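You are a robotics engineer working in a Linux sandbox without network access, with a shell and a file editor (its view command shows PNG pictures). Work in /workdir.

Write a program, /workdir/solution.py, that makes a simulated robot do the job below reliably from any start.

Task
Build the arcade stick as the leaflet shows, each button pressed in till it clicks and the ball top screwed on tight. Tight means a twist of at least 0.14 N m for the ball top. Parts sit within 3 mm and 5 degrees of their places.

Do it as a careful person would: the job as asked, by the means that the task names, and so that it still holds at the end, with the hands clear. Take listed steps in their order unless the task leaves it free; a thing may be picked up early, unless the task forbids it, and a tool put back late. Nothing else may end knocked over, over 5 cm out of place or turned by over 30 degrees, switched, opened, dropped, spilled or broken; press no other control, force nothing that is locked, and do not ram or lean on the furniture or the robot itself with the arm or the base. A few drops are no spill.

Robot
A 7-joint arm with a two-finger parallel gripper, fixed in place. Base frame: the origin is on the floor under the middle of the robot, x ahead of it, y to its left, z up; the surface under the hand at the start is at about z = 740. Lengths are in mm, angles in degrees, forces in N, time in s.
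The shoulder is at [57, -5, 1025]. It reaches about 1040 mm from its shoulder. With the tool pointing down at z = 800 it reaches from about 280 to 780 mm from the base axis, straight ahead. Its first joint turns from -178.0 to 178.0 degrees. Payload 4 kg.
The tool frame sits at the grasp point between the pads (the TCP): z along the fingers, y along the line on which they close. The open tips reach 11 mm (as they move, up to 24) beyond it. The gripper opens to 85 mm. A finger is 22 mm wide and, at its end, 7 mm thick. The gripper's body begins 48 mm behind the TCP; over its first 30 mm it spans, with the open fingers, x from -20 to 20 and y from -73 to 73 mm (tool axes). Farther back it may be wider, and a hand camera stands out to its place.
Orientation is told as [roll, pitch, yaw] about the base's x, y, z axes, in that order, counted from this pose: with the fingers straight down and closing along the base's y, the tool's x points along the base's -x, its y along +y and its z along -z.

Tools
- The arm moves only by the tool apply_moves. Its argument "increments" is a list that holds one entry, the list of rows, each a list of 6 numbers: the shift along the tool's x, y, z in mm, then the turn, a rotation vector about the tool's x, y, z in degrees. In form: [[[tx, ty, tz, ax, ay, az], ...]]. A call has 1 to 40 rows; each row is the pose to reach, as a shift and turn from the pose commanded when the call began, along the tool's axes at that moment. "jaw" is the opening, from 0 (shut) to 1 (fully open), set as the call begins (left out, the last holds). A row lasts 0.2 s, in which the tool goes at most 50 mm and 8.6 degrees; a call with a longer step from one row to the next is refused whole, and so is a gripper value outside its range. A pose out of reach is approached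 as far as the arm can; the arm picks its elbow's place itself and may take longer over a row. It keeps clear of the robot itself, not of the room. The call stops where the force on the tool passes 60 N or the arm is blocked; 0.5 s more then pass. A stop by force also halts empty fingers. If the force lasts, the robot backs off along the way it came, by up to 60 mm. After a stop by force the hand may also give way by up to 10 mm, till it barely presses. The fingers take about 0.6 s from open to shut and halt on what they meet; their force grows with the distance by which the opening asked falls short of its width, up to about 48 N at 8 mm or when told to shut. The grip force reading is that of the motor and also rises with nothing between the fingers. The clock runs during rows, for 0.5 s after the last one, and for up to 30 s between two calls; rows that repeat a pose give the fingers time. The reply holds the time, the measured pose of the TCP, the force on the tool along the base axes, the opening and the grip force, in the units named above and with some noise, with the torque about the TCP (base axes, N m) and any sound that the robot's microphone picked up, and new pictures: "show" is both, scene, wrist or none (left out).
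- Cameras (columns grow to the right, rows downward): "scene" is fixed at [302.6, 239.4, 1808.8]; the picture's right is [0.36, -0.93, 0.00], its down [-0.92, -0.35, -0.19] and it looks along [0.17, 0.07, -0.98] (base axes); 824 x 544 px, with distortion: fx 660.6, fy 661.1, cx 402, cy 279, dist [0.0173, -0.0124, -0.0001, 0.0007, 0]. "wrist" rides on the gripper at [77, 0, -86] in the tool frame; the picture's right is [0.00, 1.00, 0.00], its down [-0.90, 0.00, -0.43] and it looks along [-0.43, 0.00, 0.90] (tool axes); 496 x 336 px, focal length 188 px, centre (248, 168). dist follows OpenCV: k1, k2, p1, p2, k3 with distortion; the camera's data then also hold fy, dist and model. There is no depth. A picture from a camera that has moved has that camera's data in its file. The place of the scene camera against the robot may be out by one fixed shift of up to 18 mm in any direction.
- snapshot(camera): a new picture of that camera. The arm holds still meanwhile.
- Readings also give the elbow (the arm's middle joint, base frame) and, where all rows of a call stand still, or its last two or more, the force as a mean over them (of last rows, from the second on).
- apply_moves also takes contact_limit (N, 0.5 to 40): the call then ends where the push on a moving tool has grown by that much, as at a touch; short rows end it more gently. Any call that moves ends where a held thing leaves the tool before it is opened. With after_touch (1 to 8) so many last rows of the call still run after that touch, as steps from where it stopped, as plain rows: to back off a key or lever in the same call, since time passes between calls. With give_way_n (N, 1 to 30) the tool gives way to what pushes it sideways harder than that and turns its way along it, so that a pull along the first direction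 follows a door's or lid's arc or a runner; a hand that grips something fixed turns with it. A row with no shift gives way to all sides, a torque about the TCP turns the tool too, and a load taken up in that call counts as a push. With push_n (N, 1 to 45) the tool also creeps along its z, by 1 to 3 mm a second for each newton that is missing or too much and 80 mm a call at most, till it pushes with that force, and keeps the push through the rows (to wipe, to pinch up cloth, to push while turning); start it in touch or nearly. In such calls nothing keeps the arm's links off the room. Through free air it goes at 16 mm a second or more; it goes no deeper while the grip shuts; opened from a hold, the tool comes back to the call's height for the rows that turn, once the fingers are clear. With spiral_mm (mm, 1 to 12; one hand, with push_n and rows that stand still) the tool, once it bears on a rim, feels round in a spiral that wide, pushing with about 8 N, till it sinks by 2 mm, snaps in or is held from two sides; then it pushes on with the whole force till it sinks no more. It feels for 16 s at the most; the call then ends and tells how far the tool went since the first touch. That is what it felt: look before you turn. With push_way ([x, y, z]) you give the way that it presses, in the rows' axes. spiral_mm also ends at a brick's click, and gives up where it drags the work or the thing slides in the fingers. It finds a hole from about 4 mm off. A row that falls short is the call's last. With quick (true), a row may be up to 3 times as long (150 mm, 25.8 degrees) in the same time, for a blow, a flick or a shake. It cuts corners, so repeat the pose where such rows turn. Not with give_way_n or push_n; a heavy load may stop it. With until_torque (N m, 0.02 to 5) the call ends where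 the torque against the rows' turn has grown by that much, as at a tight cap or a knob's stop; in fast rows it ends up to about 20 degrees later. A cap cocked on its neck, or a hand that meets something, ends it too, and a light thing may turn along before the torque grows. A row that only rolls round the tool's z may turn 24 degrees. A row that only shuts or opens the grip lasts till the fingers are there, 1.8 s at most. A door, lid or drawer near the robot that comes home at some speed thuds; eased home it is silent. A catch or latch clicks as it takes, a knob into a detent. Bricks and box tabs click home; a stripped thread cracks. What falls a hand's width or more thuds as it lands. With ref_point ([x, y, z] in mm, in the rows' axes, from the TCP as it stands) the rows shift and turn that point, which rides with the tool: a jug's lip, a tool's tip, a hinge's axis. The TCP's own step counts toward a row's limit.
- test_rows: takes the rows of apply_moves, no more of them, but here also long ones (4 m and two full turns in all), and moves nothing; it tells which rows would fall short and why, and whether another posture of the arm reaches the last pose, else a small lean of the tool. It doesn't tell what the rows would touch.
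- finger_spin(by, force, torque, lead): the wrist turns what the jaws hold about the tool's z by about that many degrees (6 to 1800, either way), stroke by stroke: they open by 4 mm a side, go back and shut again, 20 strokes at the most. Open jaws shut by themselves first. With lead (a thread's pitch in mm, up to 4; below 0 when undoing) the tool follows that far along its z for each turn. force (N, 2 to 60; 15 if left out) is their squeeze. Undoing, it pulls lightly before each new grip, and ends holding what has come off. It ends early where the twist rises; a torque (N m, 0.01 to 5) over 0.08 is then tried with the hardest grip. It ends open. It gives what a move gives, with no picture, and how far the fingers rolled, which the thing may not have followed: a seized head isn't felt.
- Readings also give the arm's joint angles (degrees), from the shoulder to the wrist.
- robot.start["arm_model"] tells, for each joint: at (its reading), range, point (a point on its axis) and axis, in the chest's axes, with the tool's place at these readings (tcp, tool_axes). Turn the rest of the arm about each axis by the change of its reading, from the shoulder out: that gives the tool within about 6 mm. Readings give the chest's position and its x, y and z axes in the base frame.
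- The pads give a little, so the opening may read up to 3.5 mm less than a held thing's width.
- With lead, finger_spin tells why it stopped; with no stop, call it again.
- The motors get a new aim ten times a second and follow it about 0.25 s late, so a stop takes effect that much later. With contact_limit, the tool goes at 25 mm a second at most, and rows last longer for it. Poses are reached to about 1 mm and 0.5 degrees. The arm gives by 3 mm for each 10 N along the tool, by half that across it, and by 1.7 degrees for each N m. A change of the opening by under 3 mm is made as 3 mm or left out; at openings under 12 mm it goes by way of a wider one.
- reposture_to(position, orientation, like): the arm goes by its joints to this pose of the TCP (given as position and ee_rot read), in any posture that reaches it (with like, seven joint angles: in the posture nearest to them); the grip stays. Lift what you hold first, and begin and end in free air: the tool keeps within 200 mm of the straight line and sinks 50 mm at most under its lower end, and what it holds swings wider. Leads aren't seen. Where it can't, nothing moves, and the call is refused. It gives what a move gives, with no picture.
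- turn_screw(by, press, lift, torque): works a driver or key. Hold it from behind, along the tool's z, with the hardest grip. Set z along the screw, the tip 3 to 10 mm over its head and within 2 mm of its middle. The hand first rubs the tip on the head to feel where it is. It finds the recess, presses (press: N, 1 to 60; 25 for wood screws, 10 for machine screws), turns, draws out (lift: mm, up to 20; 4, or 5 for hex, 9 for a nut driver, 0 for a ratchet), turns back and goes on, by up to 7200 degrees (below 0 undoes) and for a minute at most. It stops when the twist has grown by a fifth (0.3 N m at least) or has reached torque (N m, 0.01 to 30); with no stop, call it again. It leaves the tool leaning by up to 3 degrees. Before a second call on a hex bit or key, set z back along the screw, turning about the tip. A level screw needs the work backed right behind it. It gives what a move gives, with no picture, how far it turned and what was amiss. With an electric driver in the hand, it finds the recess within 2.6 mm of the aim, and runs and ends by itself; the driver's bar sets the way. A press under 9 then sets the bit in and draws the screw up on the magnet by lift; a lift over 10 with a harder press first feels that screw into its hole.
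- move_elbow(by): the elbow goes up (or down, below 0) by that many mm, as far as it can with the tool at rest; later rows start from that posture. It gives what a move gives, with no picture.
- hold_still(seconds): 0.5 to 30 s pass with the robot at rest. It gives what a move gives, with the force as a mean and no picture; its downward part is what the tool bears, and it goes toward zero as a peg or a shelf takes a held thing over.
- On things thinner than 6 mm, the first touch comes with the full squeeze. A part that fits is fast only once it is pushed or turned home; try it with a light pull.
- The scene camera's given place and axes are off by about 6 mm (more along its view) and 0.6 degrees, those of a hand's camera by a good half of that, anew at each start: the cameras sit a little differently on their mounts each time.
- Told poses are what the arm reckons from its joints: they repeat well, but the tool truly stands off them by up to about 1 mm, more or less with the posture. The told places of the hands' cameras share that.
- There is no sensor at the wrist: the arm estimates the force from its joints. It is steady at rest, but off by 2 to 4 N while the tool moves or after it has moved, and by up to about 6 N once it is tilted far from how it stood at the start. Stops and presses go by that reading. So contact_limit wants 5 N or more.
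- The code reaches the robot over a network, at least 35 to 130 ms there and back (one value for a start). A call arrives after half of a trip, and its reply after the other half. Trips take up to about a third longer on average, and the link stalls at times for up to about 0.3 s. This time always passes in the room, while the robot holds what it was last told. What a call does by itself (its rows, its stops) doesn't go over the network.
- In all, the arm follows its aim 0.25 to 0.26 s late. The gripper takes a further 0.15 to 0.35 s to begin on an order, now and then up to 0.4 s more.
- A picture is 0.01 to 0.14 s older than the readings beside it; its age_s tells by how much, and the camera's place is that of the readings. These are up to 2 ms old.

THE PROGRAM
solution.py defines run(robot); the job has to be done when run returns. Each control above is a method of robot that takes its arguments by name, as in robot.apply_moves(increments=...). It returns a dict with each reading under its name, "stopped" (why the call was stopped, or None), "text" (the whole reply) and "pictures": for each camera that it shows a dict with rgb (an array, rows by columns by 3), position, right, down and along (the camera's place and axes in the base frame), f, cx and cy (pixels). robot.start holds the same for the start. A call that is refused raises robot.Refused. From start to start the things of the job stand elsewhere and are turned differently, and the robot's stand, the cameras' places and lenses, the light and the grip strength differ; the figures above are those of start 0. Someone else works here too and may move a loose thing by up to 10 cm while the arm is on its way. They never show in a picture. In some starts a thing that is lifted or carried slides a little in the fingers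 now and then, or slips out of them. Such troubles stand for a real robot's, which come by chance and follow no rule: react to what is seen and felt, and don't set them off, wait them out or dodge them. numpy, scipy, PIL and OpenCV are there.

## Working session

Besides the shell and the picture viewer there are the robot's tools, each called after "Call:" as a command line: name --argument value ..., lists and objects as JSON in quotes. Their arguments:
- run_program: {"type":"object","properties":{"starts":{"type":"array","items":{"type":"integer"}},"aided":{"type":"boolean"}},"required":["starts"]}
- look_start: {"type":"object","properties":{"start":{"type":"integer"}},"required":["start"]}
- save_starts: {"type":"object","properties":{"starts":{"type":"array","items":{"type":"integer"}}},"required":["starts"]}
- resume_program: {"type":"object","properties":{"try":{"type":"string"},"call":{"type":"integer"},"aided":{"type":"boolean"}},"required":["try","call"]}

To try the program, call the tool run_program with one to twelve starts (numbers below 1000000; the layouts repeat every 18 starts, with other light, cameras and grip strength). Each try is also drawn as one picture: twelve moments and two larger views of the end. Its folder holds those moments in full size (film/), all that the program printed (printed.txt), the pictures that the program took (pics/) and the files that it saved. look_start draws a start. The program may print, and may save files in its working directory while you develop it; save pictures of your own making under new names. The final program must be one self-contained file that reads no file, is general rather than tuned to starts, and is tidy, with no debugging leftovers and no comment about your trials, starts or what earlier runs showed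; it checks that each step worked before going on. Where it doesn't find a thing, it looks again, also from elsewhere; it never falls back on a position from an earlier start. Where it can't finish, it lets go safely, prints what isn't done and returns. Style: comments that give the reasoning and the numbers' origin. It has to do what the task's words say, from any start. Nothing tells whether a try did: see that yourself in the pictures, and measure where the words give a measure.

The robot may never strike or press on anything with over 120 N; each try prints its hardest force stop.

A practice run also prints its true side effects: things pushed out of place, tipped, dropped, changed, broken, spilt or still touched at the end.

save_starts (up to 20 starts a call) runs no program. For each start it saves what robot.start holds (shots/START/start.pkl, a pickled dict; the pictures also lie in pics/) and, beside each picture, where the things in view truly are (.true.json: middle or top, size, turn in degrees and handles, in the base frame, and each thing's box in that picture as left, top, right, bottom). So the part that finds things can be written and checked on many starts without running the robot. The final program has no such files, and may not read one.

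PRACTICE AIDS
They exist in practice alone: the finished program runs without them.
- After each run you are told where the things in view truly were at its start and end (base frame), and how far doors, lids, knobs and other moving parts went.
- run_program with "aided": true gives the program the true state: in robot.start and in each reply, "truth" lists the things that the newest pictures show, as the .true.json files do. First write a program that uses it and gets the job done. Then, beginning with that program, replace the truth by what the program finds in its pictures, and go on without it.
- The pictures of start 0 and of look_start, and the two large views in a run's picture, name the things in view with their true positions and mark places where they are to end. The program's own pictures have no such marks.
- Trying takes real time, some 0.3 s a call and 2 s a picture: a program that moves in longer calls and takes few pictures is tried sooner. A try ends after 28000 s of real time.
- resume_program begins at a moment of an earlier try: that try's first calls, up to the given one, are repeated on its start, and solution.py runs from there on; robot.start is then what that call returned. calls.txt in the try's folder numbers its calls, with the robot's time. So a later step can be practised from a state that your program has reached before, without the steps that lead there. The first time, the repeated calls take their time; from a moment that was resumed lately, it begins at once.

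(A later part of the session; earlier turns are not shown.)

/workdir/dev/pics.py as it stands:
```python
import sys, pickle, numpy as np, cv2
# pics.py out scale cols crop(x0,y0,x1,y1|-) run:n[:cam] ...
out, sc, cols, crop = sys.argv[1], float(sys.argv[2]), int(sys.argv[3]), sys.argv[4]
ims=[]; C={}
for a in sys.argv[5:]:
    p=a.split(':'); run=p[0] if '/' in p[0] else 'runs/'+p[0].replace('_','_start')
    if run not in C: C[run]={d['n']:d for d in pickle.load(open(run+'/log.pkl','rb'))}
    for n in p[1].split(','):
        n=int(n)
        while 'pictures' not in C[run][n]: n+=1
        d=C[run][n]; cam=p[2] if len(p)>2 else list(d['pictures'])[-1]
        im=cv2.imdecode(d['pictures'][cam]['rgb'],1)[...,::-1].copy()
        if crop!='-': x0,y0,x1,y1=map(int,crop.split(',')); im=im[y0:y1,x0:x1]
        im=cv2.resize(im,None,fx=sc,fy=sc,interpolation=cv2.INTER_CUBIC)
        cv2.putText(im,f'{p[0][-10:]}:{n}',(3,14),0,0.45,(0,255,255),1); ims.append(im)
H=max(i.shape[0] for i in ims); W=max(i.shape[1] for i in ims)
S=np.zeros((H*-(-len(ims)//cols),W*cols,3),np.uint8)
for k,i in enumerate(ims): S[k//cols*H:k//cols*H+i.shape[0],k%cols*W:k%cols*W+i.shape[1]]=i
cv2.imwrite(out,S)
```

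```bash
cd /workdir && cat > dev/f.sh <<'E'
#!/bin/sh
# f.sh run from to [width]
awk -v a=$2 -v b=$3 '{ if ($1 ~ /^[0-9]+$/) n=$1; if (n>=a && n<=b) print }' /workdir/runs/$(echo $1 | sed 's/_/_start/')/log.txt | sed -E -e 's/^ +//; s/^([0-9]+) [0-9.]+ [a-z_]+\//\1 /; s/F \[[^,]*,[^,]*, ([^]]*)\]/F \1/; s/ q \[[^]]*\]//; s/look_at\/travel/look/; s/stopped in row [0-9]+: //; s/; the commanded.*//; s/the force on the tool changed.*/TOUCH/; s/\[\(\[.*//' | cut -c1-${4:-150}
E
chmod +x dev/f.sh; dev/f.sh 019_14 147 162; echo; dev/f.sh 019_17 21 77 | grep -v "^[0-9]* \(search\|fetch/grip/go\|grip/rise\)" | tail -42
```

```text
147 line_up/travel/stay [345.8, 380.8, 841.1] F 1.3 w 0.0  
>>> button 8 (green): INJECTED drop lean 25
148 rise/go [345.8, 380.6, 881.0] F -3.1 w 0.0  
149 look [359.8, 405.5, 869.3] F 0.0 w 85.1  
SHOWS_BUTTON False (7, 'green')
150 examine/look [347.6, 383.3, 874.9] F -0.7 w 85.1  
FIT_PART green [348.  383.7 808.8] [0. 0. 1.] views 1 misfit 0.43 lead 0.16 TRUE green button d=[-1.  -0.7 -4.8] tilt 0 yaw -133.0
151 examine/look [371.7, 386.9, 874.6] F -1.5 w 85.1  
FIT_PART green [347.9 383.6 808.8] [0. 0. 1.] views 2 misfit 0.49 lead 0.22 TRUE green button d=[-0.9 -0.6 -4.8] tilt 0 yaw -133.0
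152 grip/close_on/travel [345.9, 388.3, 872.2] F -1.7 w 70.0  
LOOK_AGAIN green [347.5 383.6 808.8] TRUE green button d=[-0.5 -0.6 -4.8] tilt 0 yaw -133.0
153 grip/close_on/go [346.1, 388.2, 862.2] F -2.6 w 47.3  
154 close_on/feel/go [345.4, 388.2, 827.6] F 0.9 w 47.3  
155 grip/close_on/stay [345.9, 388.2, 827.6] F 0.3 w 32.8  
156 grip/rise/go [346.0, 387.6, 848.0] F -2.5 w 32.8  
GRIP green r 479 [60.  13.  -7.5]
157 put_in/line_up/travel [379.6, 399.2, 841.7] F 1.1 w 32.8  
TRACK_CASE [395.9 423.5 789.7 -45.2] [-0.1 -0.5  0.  -0.3] 
LINE_UP Held(kind='green', at=array([ 0.1, -0. , 19.5]), axis=array([-0.3,  0. , -1. ])) [109.9  13.8   5.5] HELD [384.3 397.8 822.9] TRUE green butto
158 put_in/travel [379.8, 399.3, 841.6] F -1.0 w 32.8  {'out of reach, approached as far as the arm can': 'row 1'}
159 put_in/travel [355.6, 406.7, 835.3] F 1.9 w 32.8  
160 put_in/feel/go [355.3, 406.8, 823.0] F -1.1 w 32.8  
161 let_go/open/stay [355.2, 406.7, 822.9] F -1.2 w 39.2  
162 let_go/rise/go [356.3, 406.7, 853.0] F 0.1 w 39.2  
>>> button 8 (green): the button is out of reach

48 examine/look [575.0, 131.1, 818.4] F -0.5 w 84.7  
FIT_PART white [580.  107.9 752.8] [0.3 0.9 0.1] views 4 misfit 0.59 lead 0.15 TRUE white button d=[-2.  -5.9  0.2] tilt 82 yaw 163.0
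FIT_PART white [580.1 107.6 752.8] [0.3 0.9 0.1] views 3 misfit 0.54 lead 0.20 TRUE white button d=[-2.1 -5.6  0.2] tilt 82 yaw 163.0
49 grip/close_on/travel [582.6, 114.2, 816.7] F 0.9 w 69.9  
LOOK_AGAIN white [580.  107.2 752.8] TRUE white button d=[-2.  -5.2  0.2] tilt 82 yaw 163.0
50 grip/close_on/go [581.8, 113.8, 806.3] F 3.2 w 40.9  
51 close_on/feel/go [582.1, 113.7, 771.3] F 2.0 w 40.9  
52 grip/close_on/stay [582.4, 113.7, 771.6] F 2.4 w 26.8  
GRIP white r 531 [ 59.9  17.3 -10. ]
54 set_aside/put_down/travel [599.7, 80.0, 799.4] F 1.5 w 26.8  
55 set_aside/put_down/travel [599.7, 80.2, 799.2] F 2.1 w 26.8  {'out of reach, approached as far as the arm can': 'row 1'}
56 set_aside/put_down/travel [617.4, 46.8, 799.4] F 2.9 w 26.8  
57 set_aside/put_down/travel [617.5, 46.5, 799.4] F 1.4 w 26.8  {'out of reach, approached as far as the arm can': 'row 1'}
58 set_aside/put_down/travel [624.9, 32.7, 792.1] F 1.7 w 26.8  
59 put_down/feel/go [624.8, 32.8, 767.1] F 3.0 w 26.8 TOUCH
60 let_go/open/stay [624.8, 32.7, 767.1] F 2.4 w 37.2  
61 let_go/rise/go [624.4, 32.0, 796.9] F -0.5 w 37.2  
62 examine/look [622.3, 41.7, 814.3] F 1.9 w 85.1  
63 examine/look [620.2, 49.8, 828.2] F 0.0 w 85.1  
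FIT_PART white [620.5  50.  758.3] [0. 0. 1.] views 1 misfit 0.59 lead 0.08 TRUE white button d=[ 0.5 -0.  -6.3] tilt 0 yaw -176.0
64 examine/look [620.4, 50.0, 828.4] F -0.8 w 85.1  {'out of reach, approached as far as the arm can': 'row 1'}
65 examine/look [638.6, 35.0, 823.4] F 1.3 w 85.1  
FIT_PART white [620.4  57.8 752.8] [0.2 1.  0.1] views 2 misfit 0.99 lead 0.01 TRUE white button d=[ 0.6 -7.8 -0.8] tilt 0 yaw -176.0
FIT_PART white [620.5  50.  758.3] [0. 0. 1.] views 1 misfit 0.59 lead 0.08 TRUE white button d=[ 0.5 -0.  -6.3] tilt 0 yaw -176.0
66 examine/look [638.8, 35.1, 823.8] F 1.3 w 85.1  {'out of reach, approached as far as the arm can': 'row 1'}
67 examine/look [620.4, 50.2, 828.4] F 2.1 w 85.1  
FIT_PART white [620.4  49.7 758.3] [0. 0. 1.] views 2 misfit 0.50 lead 0.26 TRUE white button d=[ 0.6  0.3 -6.3] tilt 0 yaw -176.0
FIT_PART white [620.3  49.5 758.3] [0. 0. 1.] views 1 misfit 0.33 lead 0.34 TRUE white button d=[ 0.7  0.5 -6.3] tilt 0 yaw -176.0
68 grip/close_on/travel [620.5, 49.1, 823.1] F 1.3 w 70.5  
LOOK_AGAIN white [620.   50.  758.3] TRUE white button d=[ 1.   0.  -6.3] tilt 0 yaw -176.0
69 grip/close_on/go [620.3, 49.4, 813.1] F 2.4 w 41.2  
70 close_on/feel/go [619.9, 49.8, 778.1] F 2.6 w 41.2  
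71 grip/close_on/stay [619.8, 49.8, 778.0] F 2.7 w 27.2  
GRIP white r 562 [-0.1  0.   0. ]
73 put_in/line_up/travel [549.0, 409.0, 844.8] F 1.9 w 27.2  
TRACK_CASE [502.2 389.4 791.2 -45.5] [-0.4  0.6  0.  -0. ] 
LINE_UP Held(kind='white', at=array([ 0.3, -0. , 19.7]), axis=array([ 0., -0., -1.])) [-9.9 -0.1  0. ] HELD [549.1 409.2 825.1] TRUE white button d=[-
74 put_in/travel [570.1, 421.8, 838.5] F 2.1 w 27.2  
75 put_in/feel/go [570.5, 421.9, 824.2] F 3.3 w 27.2  
76 let_go/open/stay [570.6, 421.9, 824.2] F 3.4 w 33.6  
77 let_go/rise/go [570.3, 421.5, 854.4] F 0.8 w 33.6  
>>> button 1 (white): the button is out of reach
```

```bash
cd /workdir && dev/f.sh 019_13 301 350 | grep -v "close_on/go\|rise/go\|row 1'" | cut -c1-130 | head -50; echo; dev/f.sh 019_2 307 440 | grep -E ">>>|FIT|SLEEVE|WASHER|GRIP|blocked|TOUCH" | cut -c1-130| head -40
```

```text
301 line_up/travel/stay [332.9, 559.0, 855.5] F -0.3 w 0.0  
>>> sleeve: INJECTED drop lean 45
303 on_shaft/look_at_shaft/travel [409.0, 557.1, 852.4] F -1.0 w 85.2  
TRACK_CASE [501.9 459.4 790.5 -44.9] [ 0.6 -0.6  0.   0.1] 
SLEEVE_WIDTH 0.7
304 examine/look [332.7, 558.4, 824.1] F -0.9 w 85.2  
305 examine/look [319.5, 578.1, 819.4] F 0.1 w 85.2  
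306 examine/look [301.7, 578.4, 828.7] F -0.3 w 85.2  
FIT_PART sleeve [298.5 574.8 744.9] [-0.9  0.5  0. ] views 1 misfit 0.44 lead 0.98 TRUE shaft sleeve d=[ 6.5 -3.8  1.1] tilt 90 ya
307 examine/look [283.5, 594.0, 810.8] F -0.7 w 85.2  
FIT_PART sleeve [310.5 568.1 744.9] [ 0.9 -0.5  0. ] views 2 misfit 0.41 lead 1.09 TRUE shaft sleeve d=[-5.5  2.9  1.1] tilt 90 ya
308 grip/close_on/travel [312.5, 566.8, 812.0] F -0.2 w 69.9  
309 grip/close_on/travel [312.3, 566.9, 812.4] F 0.0 w 69.9  
LOOK_AGAIN sleeve [311.1 567.4 744.9] TRUE shaft sleeve d=[-6.1  3.6  1.1] tilt 90 yaw -119.0
311 close_on/feel/go [312.7, 566.9, 767.0] F 0.8 w 27.2  
312 grip/close_on/stay [312.4, 567.0, 767.9] F 2.3 w 12.7  
GRIP sleeve r 621 [-95.5  -5.    0.5]
314 set_aside/put_down/travel [240.4, 571.7, 792.9] F -0.8 w 12.7  
315 put_down/feel/go [240.5, 572.0, 767.7] F 0.3 w 12.7 TOUCH
316 let_go/open/stay [240.4, 572.0, 767.8] F 0.1 w 23.1  
318 examine/look [240.5, 570.7, 814.7] F -0.3 w 85.2  
319 examine/look [229.4, 591.6, 810.1] F -0.1 w 85.2  
321 examine/look [238.2, 561.9, 828.8] F -0.7 w 85.2  
FIT_PART sleeve [242.8 569.3 744.9] [0.3 1.  0. ] views 1 misfit 0.33 lead 0.38 TRUE shaft sleeve d=[-1.8 -7.3  1.1] tilt 90 yaw 1
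322 examine/look [263.8, 580.3, 810.8] F -0.6 w 85.2  
FIT_PART sleeve [243.2 569.4 744.9] [0.3 1.  0. ] views 2 misfit 0.68 lead 0.68 TRUE shaft sleeve d=[-2.2 -7.4  1.1] tilt 90 yaw 1
FIT_PART sleeve [242.8 569.3 744.9] [0.3 1.  0. ] views 1 misfit 0.33 lead 0.38 TRUE shaft sleeve d=[-1.8 -7.3  1.1] tilt 90 yaw 1
323 examine/look [242.3, 569.1, 815.2] F -0.2 w 85.2  
FIT_PART sleeve [242.6 569.3 744.9] [0.3 1.  0. ] views 2 misfit 0.36 lead 0.73 TRUE shaft sleeve d=[-1.6 -7.3  1.1] tilt 90 yaw 1
324 grip/close_on/travel [242.6, 569.5, 811.5] F 0.8 w 70.5  
LOOK_AGAIN sleeve [242.8 569.3 744.9] TRUE shaft sleeve d=[-1.8 -7.3  1.1] tilt 90 yaw 165.0
326 close_on/feel/go [243.2, 569.0, 766.3] F -0.1 w 27.2  
327 grip/close_on/stay [243.2, 569.1, 766.5] F 0.6 w 12.7  
GRIP sleeve r 598 [2.4 0.  0. ]
329 set_aside/put_down/travel [240.0, 570.0, 791.1] F 0.5 w 12.7  
330 put_down/feel/go [240.4, 570.4, 766.3] F 0.8 w 12.7 TOUCH
331 let_go/open/stay [240.5, 570.5, 766.4] F 0.3 w 22.4  
333 examine/look [240.7, 570.1, 815.0] F 1.2 w 84.8  
334 examine/look [261.9, 581.0, 810.1] F -1.2 w 84.8  
FIT_PART sleeve [241.7 571.8 744.9] [0.1 1.  0. ] views 1 misfit 0.70 lead 0.90 TRUE shaft sleeve d=[-2.7 -7.8  1.1] tilt 90 yaw 1
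335 examine/look [241.8, 572.1, 814.7] F 0.4 w 84.8  
FIT_PART sleeve [240.7 570.7 744.9] [0.2 1.  0. ] views 2 misfit 0.71 lead 0.90 TRUE shaft sleeve d=[-1.7 -6.7  1.1] tilt 90 yaw 1
FIT_PART sleeve [240.3 570.8 744.9] [0.2 1.  0. ] views 1 misfit 0.40 lead 0.86 TRUE shaft sleeve d=[-1.3 -6.8  1.1] tilt 90 yaw 1
336 examine/look [217.4, 577.3, 810.2] F -0.3 w 84.8  
FIT_PART sleeve [240.  570.5 744.9] [0.2 1.  0. ] views 2 misfit 0.51 lead 0.97 TRUE shaft sleeve d=[-1.  -6.5  1.1] tilt 90 yaw 1
337 grip/close_on/travel [240.2, 570.2, 811.9] F 1.0 w 69.9  
LOOK_AGAIN sleeve [240.  570.5 744.9] TRUE shaft sleeve d=[-1.  -6.5  1.1] tilt 90 yaw 166.0
339 close_on/feel/go [240.2, 569.5, 766.4] F -0.9 w 26.8  
340 grip/close_on/stay [239.2, 570.4, 767.1] F 0.6 w 12.7  
GRIP sleeve r 598 [3.7 0.  0. ]

>>> washer: INJECTED drop lean 0
SLEEVE_WIDTH 3.0
>>> washer: no sleeve part is to be seen
SLEEVE_WIDTH 4.5
WASHER_SHARE 0.31
>>> washer: no washer part is to be seen
SLEEVE_WIDTH 2.4
>>> washer: no sleeve part is to be seen
SLEEVE_WIDTH 3.1
430 examine/look [663.7, -124.7, 834.4] F 0.0 w 85.2 the arm was blocked (hand on something outside); th 
>>> washer: the arm was stopped: the arm was blocked (hand on something outside)
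SLEEVE_WIDTH 2.1
439 examine/look [664.2, -126.6, 839.1] F -0.2 w 85.6 the arm was blocked (hand on something outside); th 
>>> washer: the arm was stopped: the arm was blocked (hand on something outside)
>>> Not finished: washer failed 6 times
```

```bash
cd /workdir && dev/f.sh 019_2 309 313; dev/f.sh 019_2 426 430;  dev/f.sh 019_0 343 348; ./py dev/pics.py /tmp/a.png 1.0 3 - 019_2:312,313,429,430 019_0:346 019_15:100 019_69:58,62 019_16:221
```

```text
309 on_shaft/look_at_shaft/travel [344.7, 519.9, 854.1] F -0.8 w 84.8  
TRACK_CASE [396.5 424.  792.4 -44.9] [ 0.1  0.1  0.  -0.1] 
SLEEVE_WIDTH 3.0
310 examine/look [428.1, 109.9, 829.0] F 1.2 w 84.8  
311 examine/look [449.5, 98.5, 824.9] F 0.3 w 84.8  
312 examine/look [706.7, -67.9, 828.4] F -0.5 w 84.8  
313 examine/look [715.2, -45.4, 825.6] F -0.5 w 84.8  
426 search/look [-137.8, 708.3, 908.3] F 0.8 w 84.8  
427 search/look [200.0, 375.4, 908.4] F 0.5 w 84.8  
428 search/look [638.7, -26.2, 910.7] F -0.3 w 84.8  
429 examine/look [712.3, -81.7, 830.8] F 3.7 w 84.8  
430 examine/look [663.7, -124.7, 834.4] F 0.0 w 85.2 the arm was blocked (hand on something outside); th 
>>> washer: the arm was stopped: the arm was blocked (hand on something outside)
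343 on_shaft/look_at_shaft/travel [382.9, 482.0, 851.4] F -0.4 w 84.7  
TRACK_CASE [431.9 388.9 789.8 -44.7] [0.3 0.2 0.  0. ] 
SLEEVE_WIDTH 0.8
344 examine/look [441.6, 93.1, 827.0] F -0.1 w 84.7  
345 examine/look [454.9, 113.6, 822.7] F -1.6 w 84.7  
346 examine/look [484.2, 49.3, 827.3] F -0.3 w 84.7  
347 examine/look [502.3, 34.2, 823.1] F -1.0 w 84.7  
348 examine/look [502.3, 24.0, 827.6] F 0.3 w 84.7  
```

View /tmp/a.png

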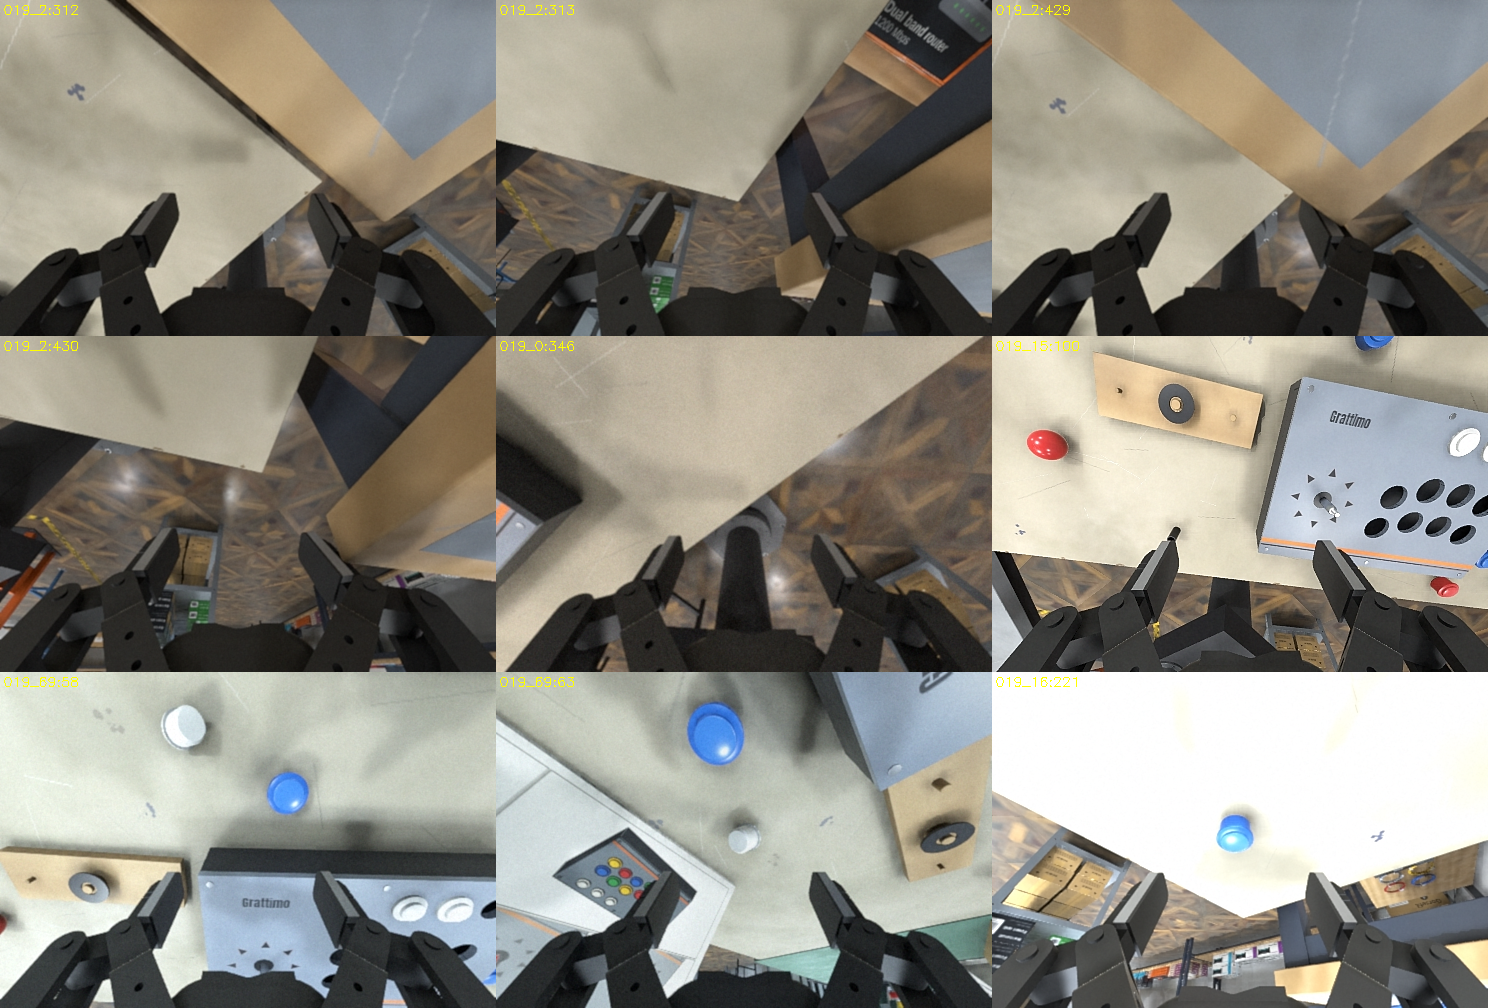

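```bash
cd /workdir && ./py dev/pics.py /tmp/a.png 2.5 3 150,90,350,260 019_2:309,342,367 019_0:343,384 019_15:112;  dev/f.sh 019_69 57 68 | grep -E "FIT|stay|LOOK|feel"; dev/f.sh 019_16 10 18 | grep -E "above|stay|LOOK|feel"; dev/f.sh 019_16 186 232 | grep -E "FIT|>>>|LOOK|GRIP"; dev/f.sh 019_15 49 120 | grep -E "FIT|>>>|LOOK|GRIP"
```

```text
FIT_PART white [567.5 608.6 758.1] [0. 0. 1.] views 1 misfit 0.64 lead 0.22 TRUE white button d=[-0.5  0.4 -4.1] tilt 138 yaw -55.0
FIT_PART white [568.2 608.4 758.1] [0. 0. 1.] views 2 misfit 0.85 lead 0.02 TRUE white button d=[-1.2  0.6 -4.1] tilt 138 yaw -55.0
FIT_PART white [567.5 608.6 758.1] [0. 0. 1.] views 3 misfit 0.79 lead 0.06 TRUE white button d=[-0.5  0.4 -4.1] tilt 138 yaw -55.0
FIT_PART white [567.2 608.7 758.1] [0. 0. 1.] views 2 misfit 0.60 lead 0.11 TRUE white button d=[-0.2  0.3 -4.1] tilt 138 yaw -55.0
FIT_PART white [567.4 608.8 758.1] [0. 0. 1.] views 3 misfit 0.82 lead 0.03 TRUE white button d=[-0.4  0.2 -4.1] tilt 138 yaw -55.0
FIT_PART white [567.2 608.7 758.1] [0. 0. 1.] views 2 misfit 0.60 lead 0.14 TRUE white button d=[-0.2  0.3 -4.1] tilt 138 yaw -55.0
LOOK_AGAIN white [567.2 608.7 758.1] TRUE white button d=[-0.2  0.3 -4.1] tilt 138 yaw -55.0
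66 close_on/feel/go [563.8, 605.0, 777.3] F 1.0 w 40.7  
67 grip/close_on/stay [563.9, 605.0, 777.7] F 1.8 w 30.0  
68 close_on/open/stay [563.9, 605.0, 777.7] F 1.2 w 41.4  
10 examine_from_above/look [480.1, 12.2, 939.6] F 1.2 w 85.3  
11 examine_from_above/look [480.1, 12.7, 940.0] F 1.0 w 85.3  
LOOK_AGAIN white [243.2 544.6 760. ] TRUE white button d=[-0.2 -0.6 -8. ] tilt 0 yaw 32.0
16 close_on/feel/go [243.5, 544.5, 780.9] F -0.4 w 41.2  
17 grip/close_on/stay [243.4, 544.5, 780.9] F -0.3 w 0.0  
18 close_on/open/stay [243.4, 544.5, 780.9] F -0.4 w 41.6  
GRIP green r 591 [-15.   0.   0.]
>>> button 6 (green): the part slipped out of the fingers
FIT_PART green [626.1 494.8 760. ] [0. 0. 1.] views 1 misfit 0.42 lead 0.19 TRUE green button d=[-0.1  0.2 -8. ] tilt 0 yaw -34.0
FIT_PART green [625.9 494.7 757.6] [ 0. -0.  1.] views 2 misfit 0.50 lead 0.29 TRUE green button d=[ 0.1  0.3 -5.6] tilt 0 yaw -34.0
>>> button 6 (green): the green part is no longer where it was
FIT_PART green [576.8 160.1 760. ] [0. 0. 1.] views 1 misfit 0.39 lead 0.29 TRUE green button d=[ 0.2 -1.1 -8. ] tilt 0 yaw -34.0
LOOK_AGAIN green [576.7 159.6 760. ] TRUE green button d=[ 0.3 -0.6 -8. ] tilt 0 yaw -34.0
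GRIP green r 541 [-30.   0.   0.]
FIT_PART blue [710.8  70.7 760. ] [0. 0. 1.] views 1 misfit 1.07 lead 0.04 TRUE blue button d=[-2.8  0.3 -8. ] tilt 0 yaw 70.0
>>> button 7 (blue): the blue part is no longer where it was
FIT_PART blue [705.  228.2 760. ] [0. 0. 1.] views 1 misfit 0.69 lead 0.15 TRUE blue button d=[-1.  -1.2 -8. ] tilt 0 yaw 129.0
>>> button 7 (blue): the blue part is no longer where it was
>>> button 2 (white): INJECTED drop lean 25
FIT_PART white [647.9 312.4 804.6] [-0.5  0.9  0.1] views 1 misfit 0.49 lead 0.15 TRUE white button d=[ 3.1 -6.4  0.4] tilt 82 yaw 44.0
FIT_PART white [647.1 311.3 801.9] [-0.6  0.7 -0.2] views 2 misfit 0.60 lead 0.09 TRUE white button d=[ 3.9 -5.3  3.1] tilt 82 yaw 44.0
FIT_PART white [647.9 312.4 804.6] [-0.5  0.9  0.1] views 1 misfit 0.49 lead 0.15 TRUE white button d=[ 3.1 -6.4  0.4] tilt 82 yaw 44.0
FIT_PART white [647.6 312.3 804.6] [-0.5  0.8  0.1] views 2 misfit 0.49 lead 0.18 TRUE white button d=[ 3.4 -6.3  0.4] tilt 82 yaw 44.0
LOOK_AGAIN white [647.8 312.4 804.6] TRUE white button d=[ 3.2 -6.4  0.4] tilt 82 yaw 44.0
GRIP white r 666 [-84.6  34.8   3.3]
FIT_PART white [159.  509.5 758.1] [0. 0. 1.] views 1 misfit 0.34 lead 0.33 TRUE white button d=[ 0.   0.5 -6.1] tilt 0 yaw -19.0
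LOOK_AGAIN white [159.  509.6 758.1] TRUE white button d=[-0.   0.4 -6.1] tilt 0 yaw -19.0
GRIP white r 519 [0. 0. 0.]
>>> button 3 (white): no white part is to be seen
```

View /tmp/a.png

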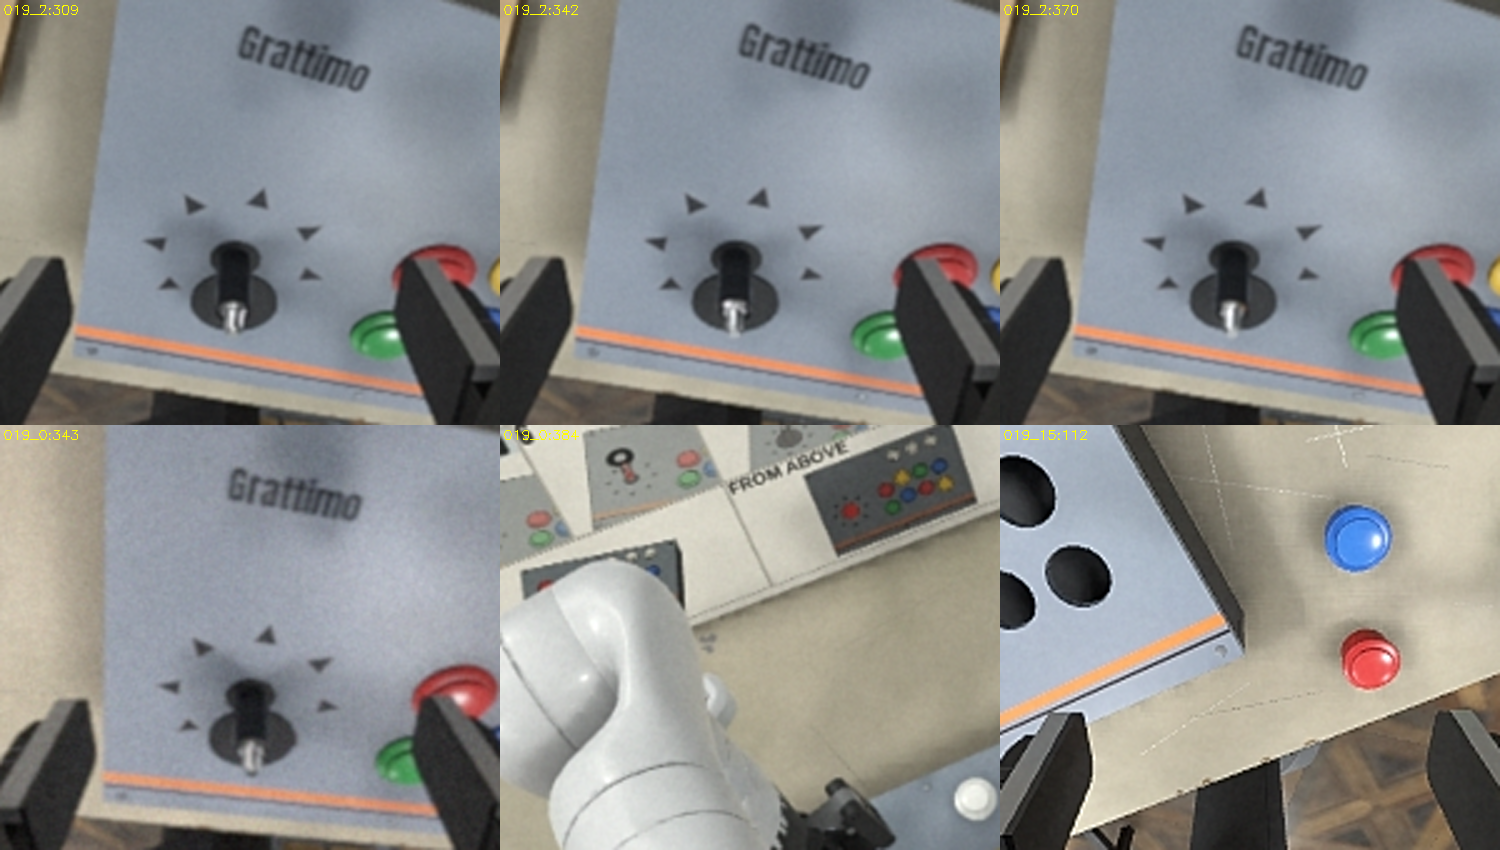

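```bash
cd /workdir && wc -l src/*.py && cat src/a_head.py && cat dev/mk.sh
```

```text
  162 src/a_head.py
  440 src/b_see.py
  174 src/c_world.py
  165 src/d_arm.py
  694 src/e_job.py
 1635 total
"""Builds the arcade stick as its leaflet shows.

The case is found by its pattern of holes, and a few views of those holes calibrate the hand
camera. The leaflet gives the colour of each big button. Every part is then looked at from close
by, stood up or brought nearer if need be, gripped, lined up with its place by another picture,
put in and made fast. A step that fails is begun again from a fresh look.

Lengths are in mm, angles in degrees and forces in N. A pose is (position, rotation matrix) in the
base frame. Sizes of things were measured from pictures, grip widths and touches.
"""
from contextlib import suppress
from dataclasses import dataclass, field
from itertools import product

import cv2
import numpy as np
from scipy import ndimage
from scipy.optimize import least_squares, minimize
from scipy.spatial.transform import Rotation

UP = np.array([0.0, 0.0, 1.0])
TABLE_GUESS = 740.0     # from the robot's description; the calibration refines it

# The case, in its own frame: origin in the middle of the panel, the stripe on the -y side.
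CASE_HALF = np.array([150.0, 100.0])
CASE_HEIGHT = 52.0
# In the leaflet's order: the three small holes, the back row, the front row.
HOLES = np.array([(25, 72, 0), (63, 72, 0), (101, 72, 0),
                  (-12, 4, 0), (25, 18, 0), (63, 18, 0), (101, 12, 0),
                  (-12, -38, 0), (25, -24, 0), (63, -24, 0), (101, -30, 0)], float)
HOLE_RADII = np.array([11.7] * 3 + [14.6] * 8)
SHAFT = np.array([-92.0, -12.0, 0.0])
STUD_TOP = 36.0         # the threaded end of the shaft, over the panel
SLEEVE_TOP = 26.0       # the top of the sleeve on the shaft
SEATED_TOP = 7.0        # the top of a button that has clicked in, over the panel
BALL_SEAT = 44.0        # the middle of the ball over the panel once it is screwed home
PEG_SEAT = 21.0         # the washer on the peg of its wooden block, over the table

# The leaflet is an A3 sheet on a stand. Sheet coordinates: u to the right from the middle of its
# lower edge, v up the sheet.
SHEET_HALF, SHEET_LENGTH, SHEET_LEAN = 210.0, 297.0, 28.0
PLAN_MIDDLE, PLAN_SCALE = np.array([100.0, 44.5]), 0.343    # its picture "from above"
DARK_PRINTS = ([(49, 10), (152, 10), (152, 79), (49, 79)],
               [(-141, 88), (-43, 69), (-63, 13), (-159, 33)])

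# Colours as (log red/green, log blue/green), less the same for the table top. That takes out
# both the brightness and the camera's colour cast.
TINTS = {'red': (1.05, 0.10), 'yellow': (0.10, -1.04), 'green': (-0.86, -0.44),
         'blue': (-0.68, 0.66)}


@dataclass
class Shape:
    """A part as a stack of rings (radius, height), heights counted from where it is gripped."""
    rings: np.ndarray
    bite: float         # how far the fingertips reach past that place
    area: tuple         # the least and most that it shows from any side, in mm2, with slack
    tilts: tuple        # the tilts of its axis at which it rests

    @property
    def width(self):
        return 2 * self.rings[:, 0].max()

    def points(self, axis, count):
        rims = self.rings[:, :1, None] * circle(count) + self.rings[:, 1:, None] * UP
        return rims.reshape(-1, 3) @ swing(UP, axis).T

    def rest(self, axis):
        """The height of the gripping place when the part rests with its axis this way."""
        slant = np.hypot(axis[0], axis[1])
        return (self.rings[:, 0] * slant - self.rings[:, 1] * axis[2]).max()


def button_shape(barrel, flange, plunger, area):
    return Shape(np.array([(barrel, -19.1), (flange, -1.6), (flange, 1.6), (plunger, 5.4)]),
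                 5, area, (0, 84, 180))


LATITUDES = np.radians(np.linspace(-70.5, 90, 15))      # the ball has a flat round its thread
SHAPES = {colour: button_shape(14.1, 16.5, 12.0, (450, 1400)) for colour in TINTS}
SHAPES.update(
    white=button_shape(11.1, 13.5, 9.3, (330, 1000)),
    sleeve=Shape(np.array([(6.35, -20.0), (6.35, 6.0)]), 4, (80, 520), (0, 90)),
    washer=Shape(np.array([(18.2, -1.0), (18.2, 1.0)]), 4, (300, 1400), (0,)),
    ball=Shape(17.5 * np.c_[np.cos(LATITUDES), np.sin(LATITUDES)], 8, (450, 1400), (0, 54, 104)))
BUTTONS = [*TINTS, 'white']
LOOKS = {kind: 'red' if kind == 'ball' else kind for kind in SHAPES}


class Unfinished(Exception):
    """The job can't go on."""


class Mishap(Exception):
    """This attempt went wrong; the step can be begun again."""


# ---------------------------------------------------------------------------- geometry

def turn(vector):
    return Rotation.from_rotvec(vector, degrees=True).as_matrix()


def turn_vector(matrix):
    return Rotation.from_matrix(matrix).as_rotvec(degrees=True)


def spin(angle):
    c, s = np.cos(np.radians(angle)), np.sin(np.radians(angle))
    return np.array([[c, -s, 0], [s, c, 0], [0, 0, 1.0]])


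def norm(vector):
    return np.linalg.norm(vector, axis=-1)


def unit(vector):
    return vector / np.maximum(norm(vector), 1e-9)[..., None]


def angle_between(a, b):
    return np.degrees(np.arctan2(norm(np.cross(a, b)), np.dot(a, b)))


def heading(vector):
    return np.degrees(np.arctan2(vector[1], vector[0]))


def swing(a, b):
    """The shortest turn that takes direction a to direction b."""
    hinge = np.cross(a, b)
    if norm(hinge) < 1e-7:      # in line: any hinge across them will do
        hinge = np.cross(a, (0.6, 0.8, 0))
    return turn(unit(hinge) * angle_between(a, b))


def apart(a, b):
    """Distance as seen from above."""
    return norm((a - b)[..., :2])


def circle(count):
    angles = np.linspace(0, 2 * np.pi, count, endpoint=False)
    return np.c_[np.cos(angles), np.sin(angles), np.zeros(count)]


def place(frame, points):
    """Points of a level frame (x, y, z, yaw) in the base frame."""
    return np.asarray(points, float) @ spin(frame[3]).T + frame[:3]


def local(frame, points):
    return (np.asarray(points, float) - frame[:3]) @ spin(frame[3])


def on_sheet(leaflet, uv):
    """Sheet coordinates in the base frame. The leaflet's own x points away from its reader."""
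    u, v = np.moveaxis(np.asarray(uv, float), -1, 0)
    lean = np.radians(SHEET_LEAN)
    return place(leaflet, np.stack([v * np.sin(lean), -u, v * np.cos(lean)], -1))


#!/bin/sh
cd /workdir; cat src/a_head.py src/b_see.py src/c_world.py src/d_arm.py src/e_job.py > dev/sol.py
cat dev/sol.py "$@" > solution.py
python -c "import ast;ast.parse(open('/workdir/solution.py').read())"
```

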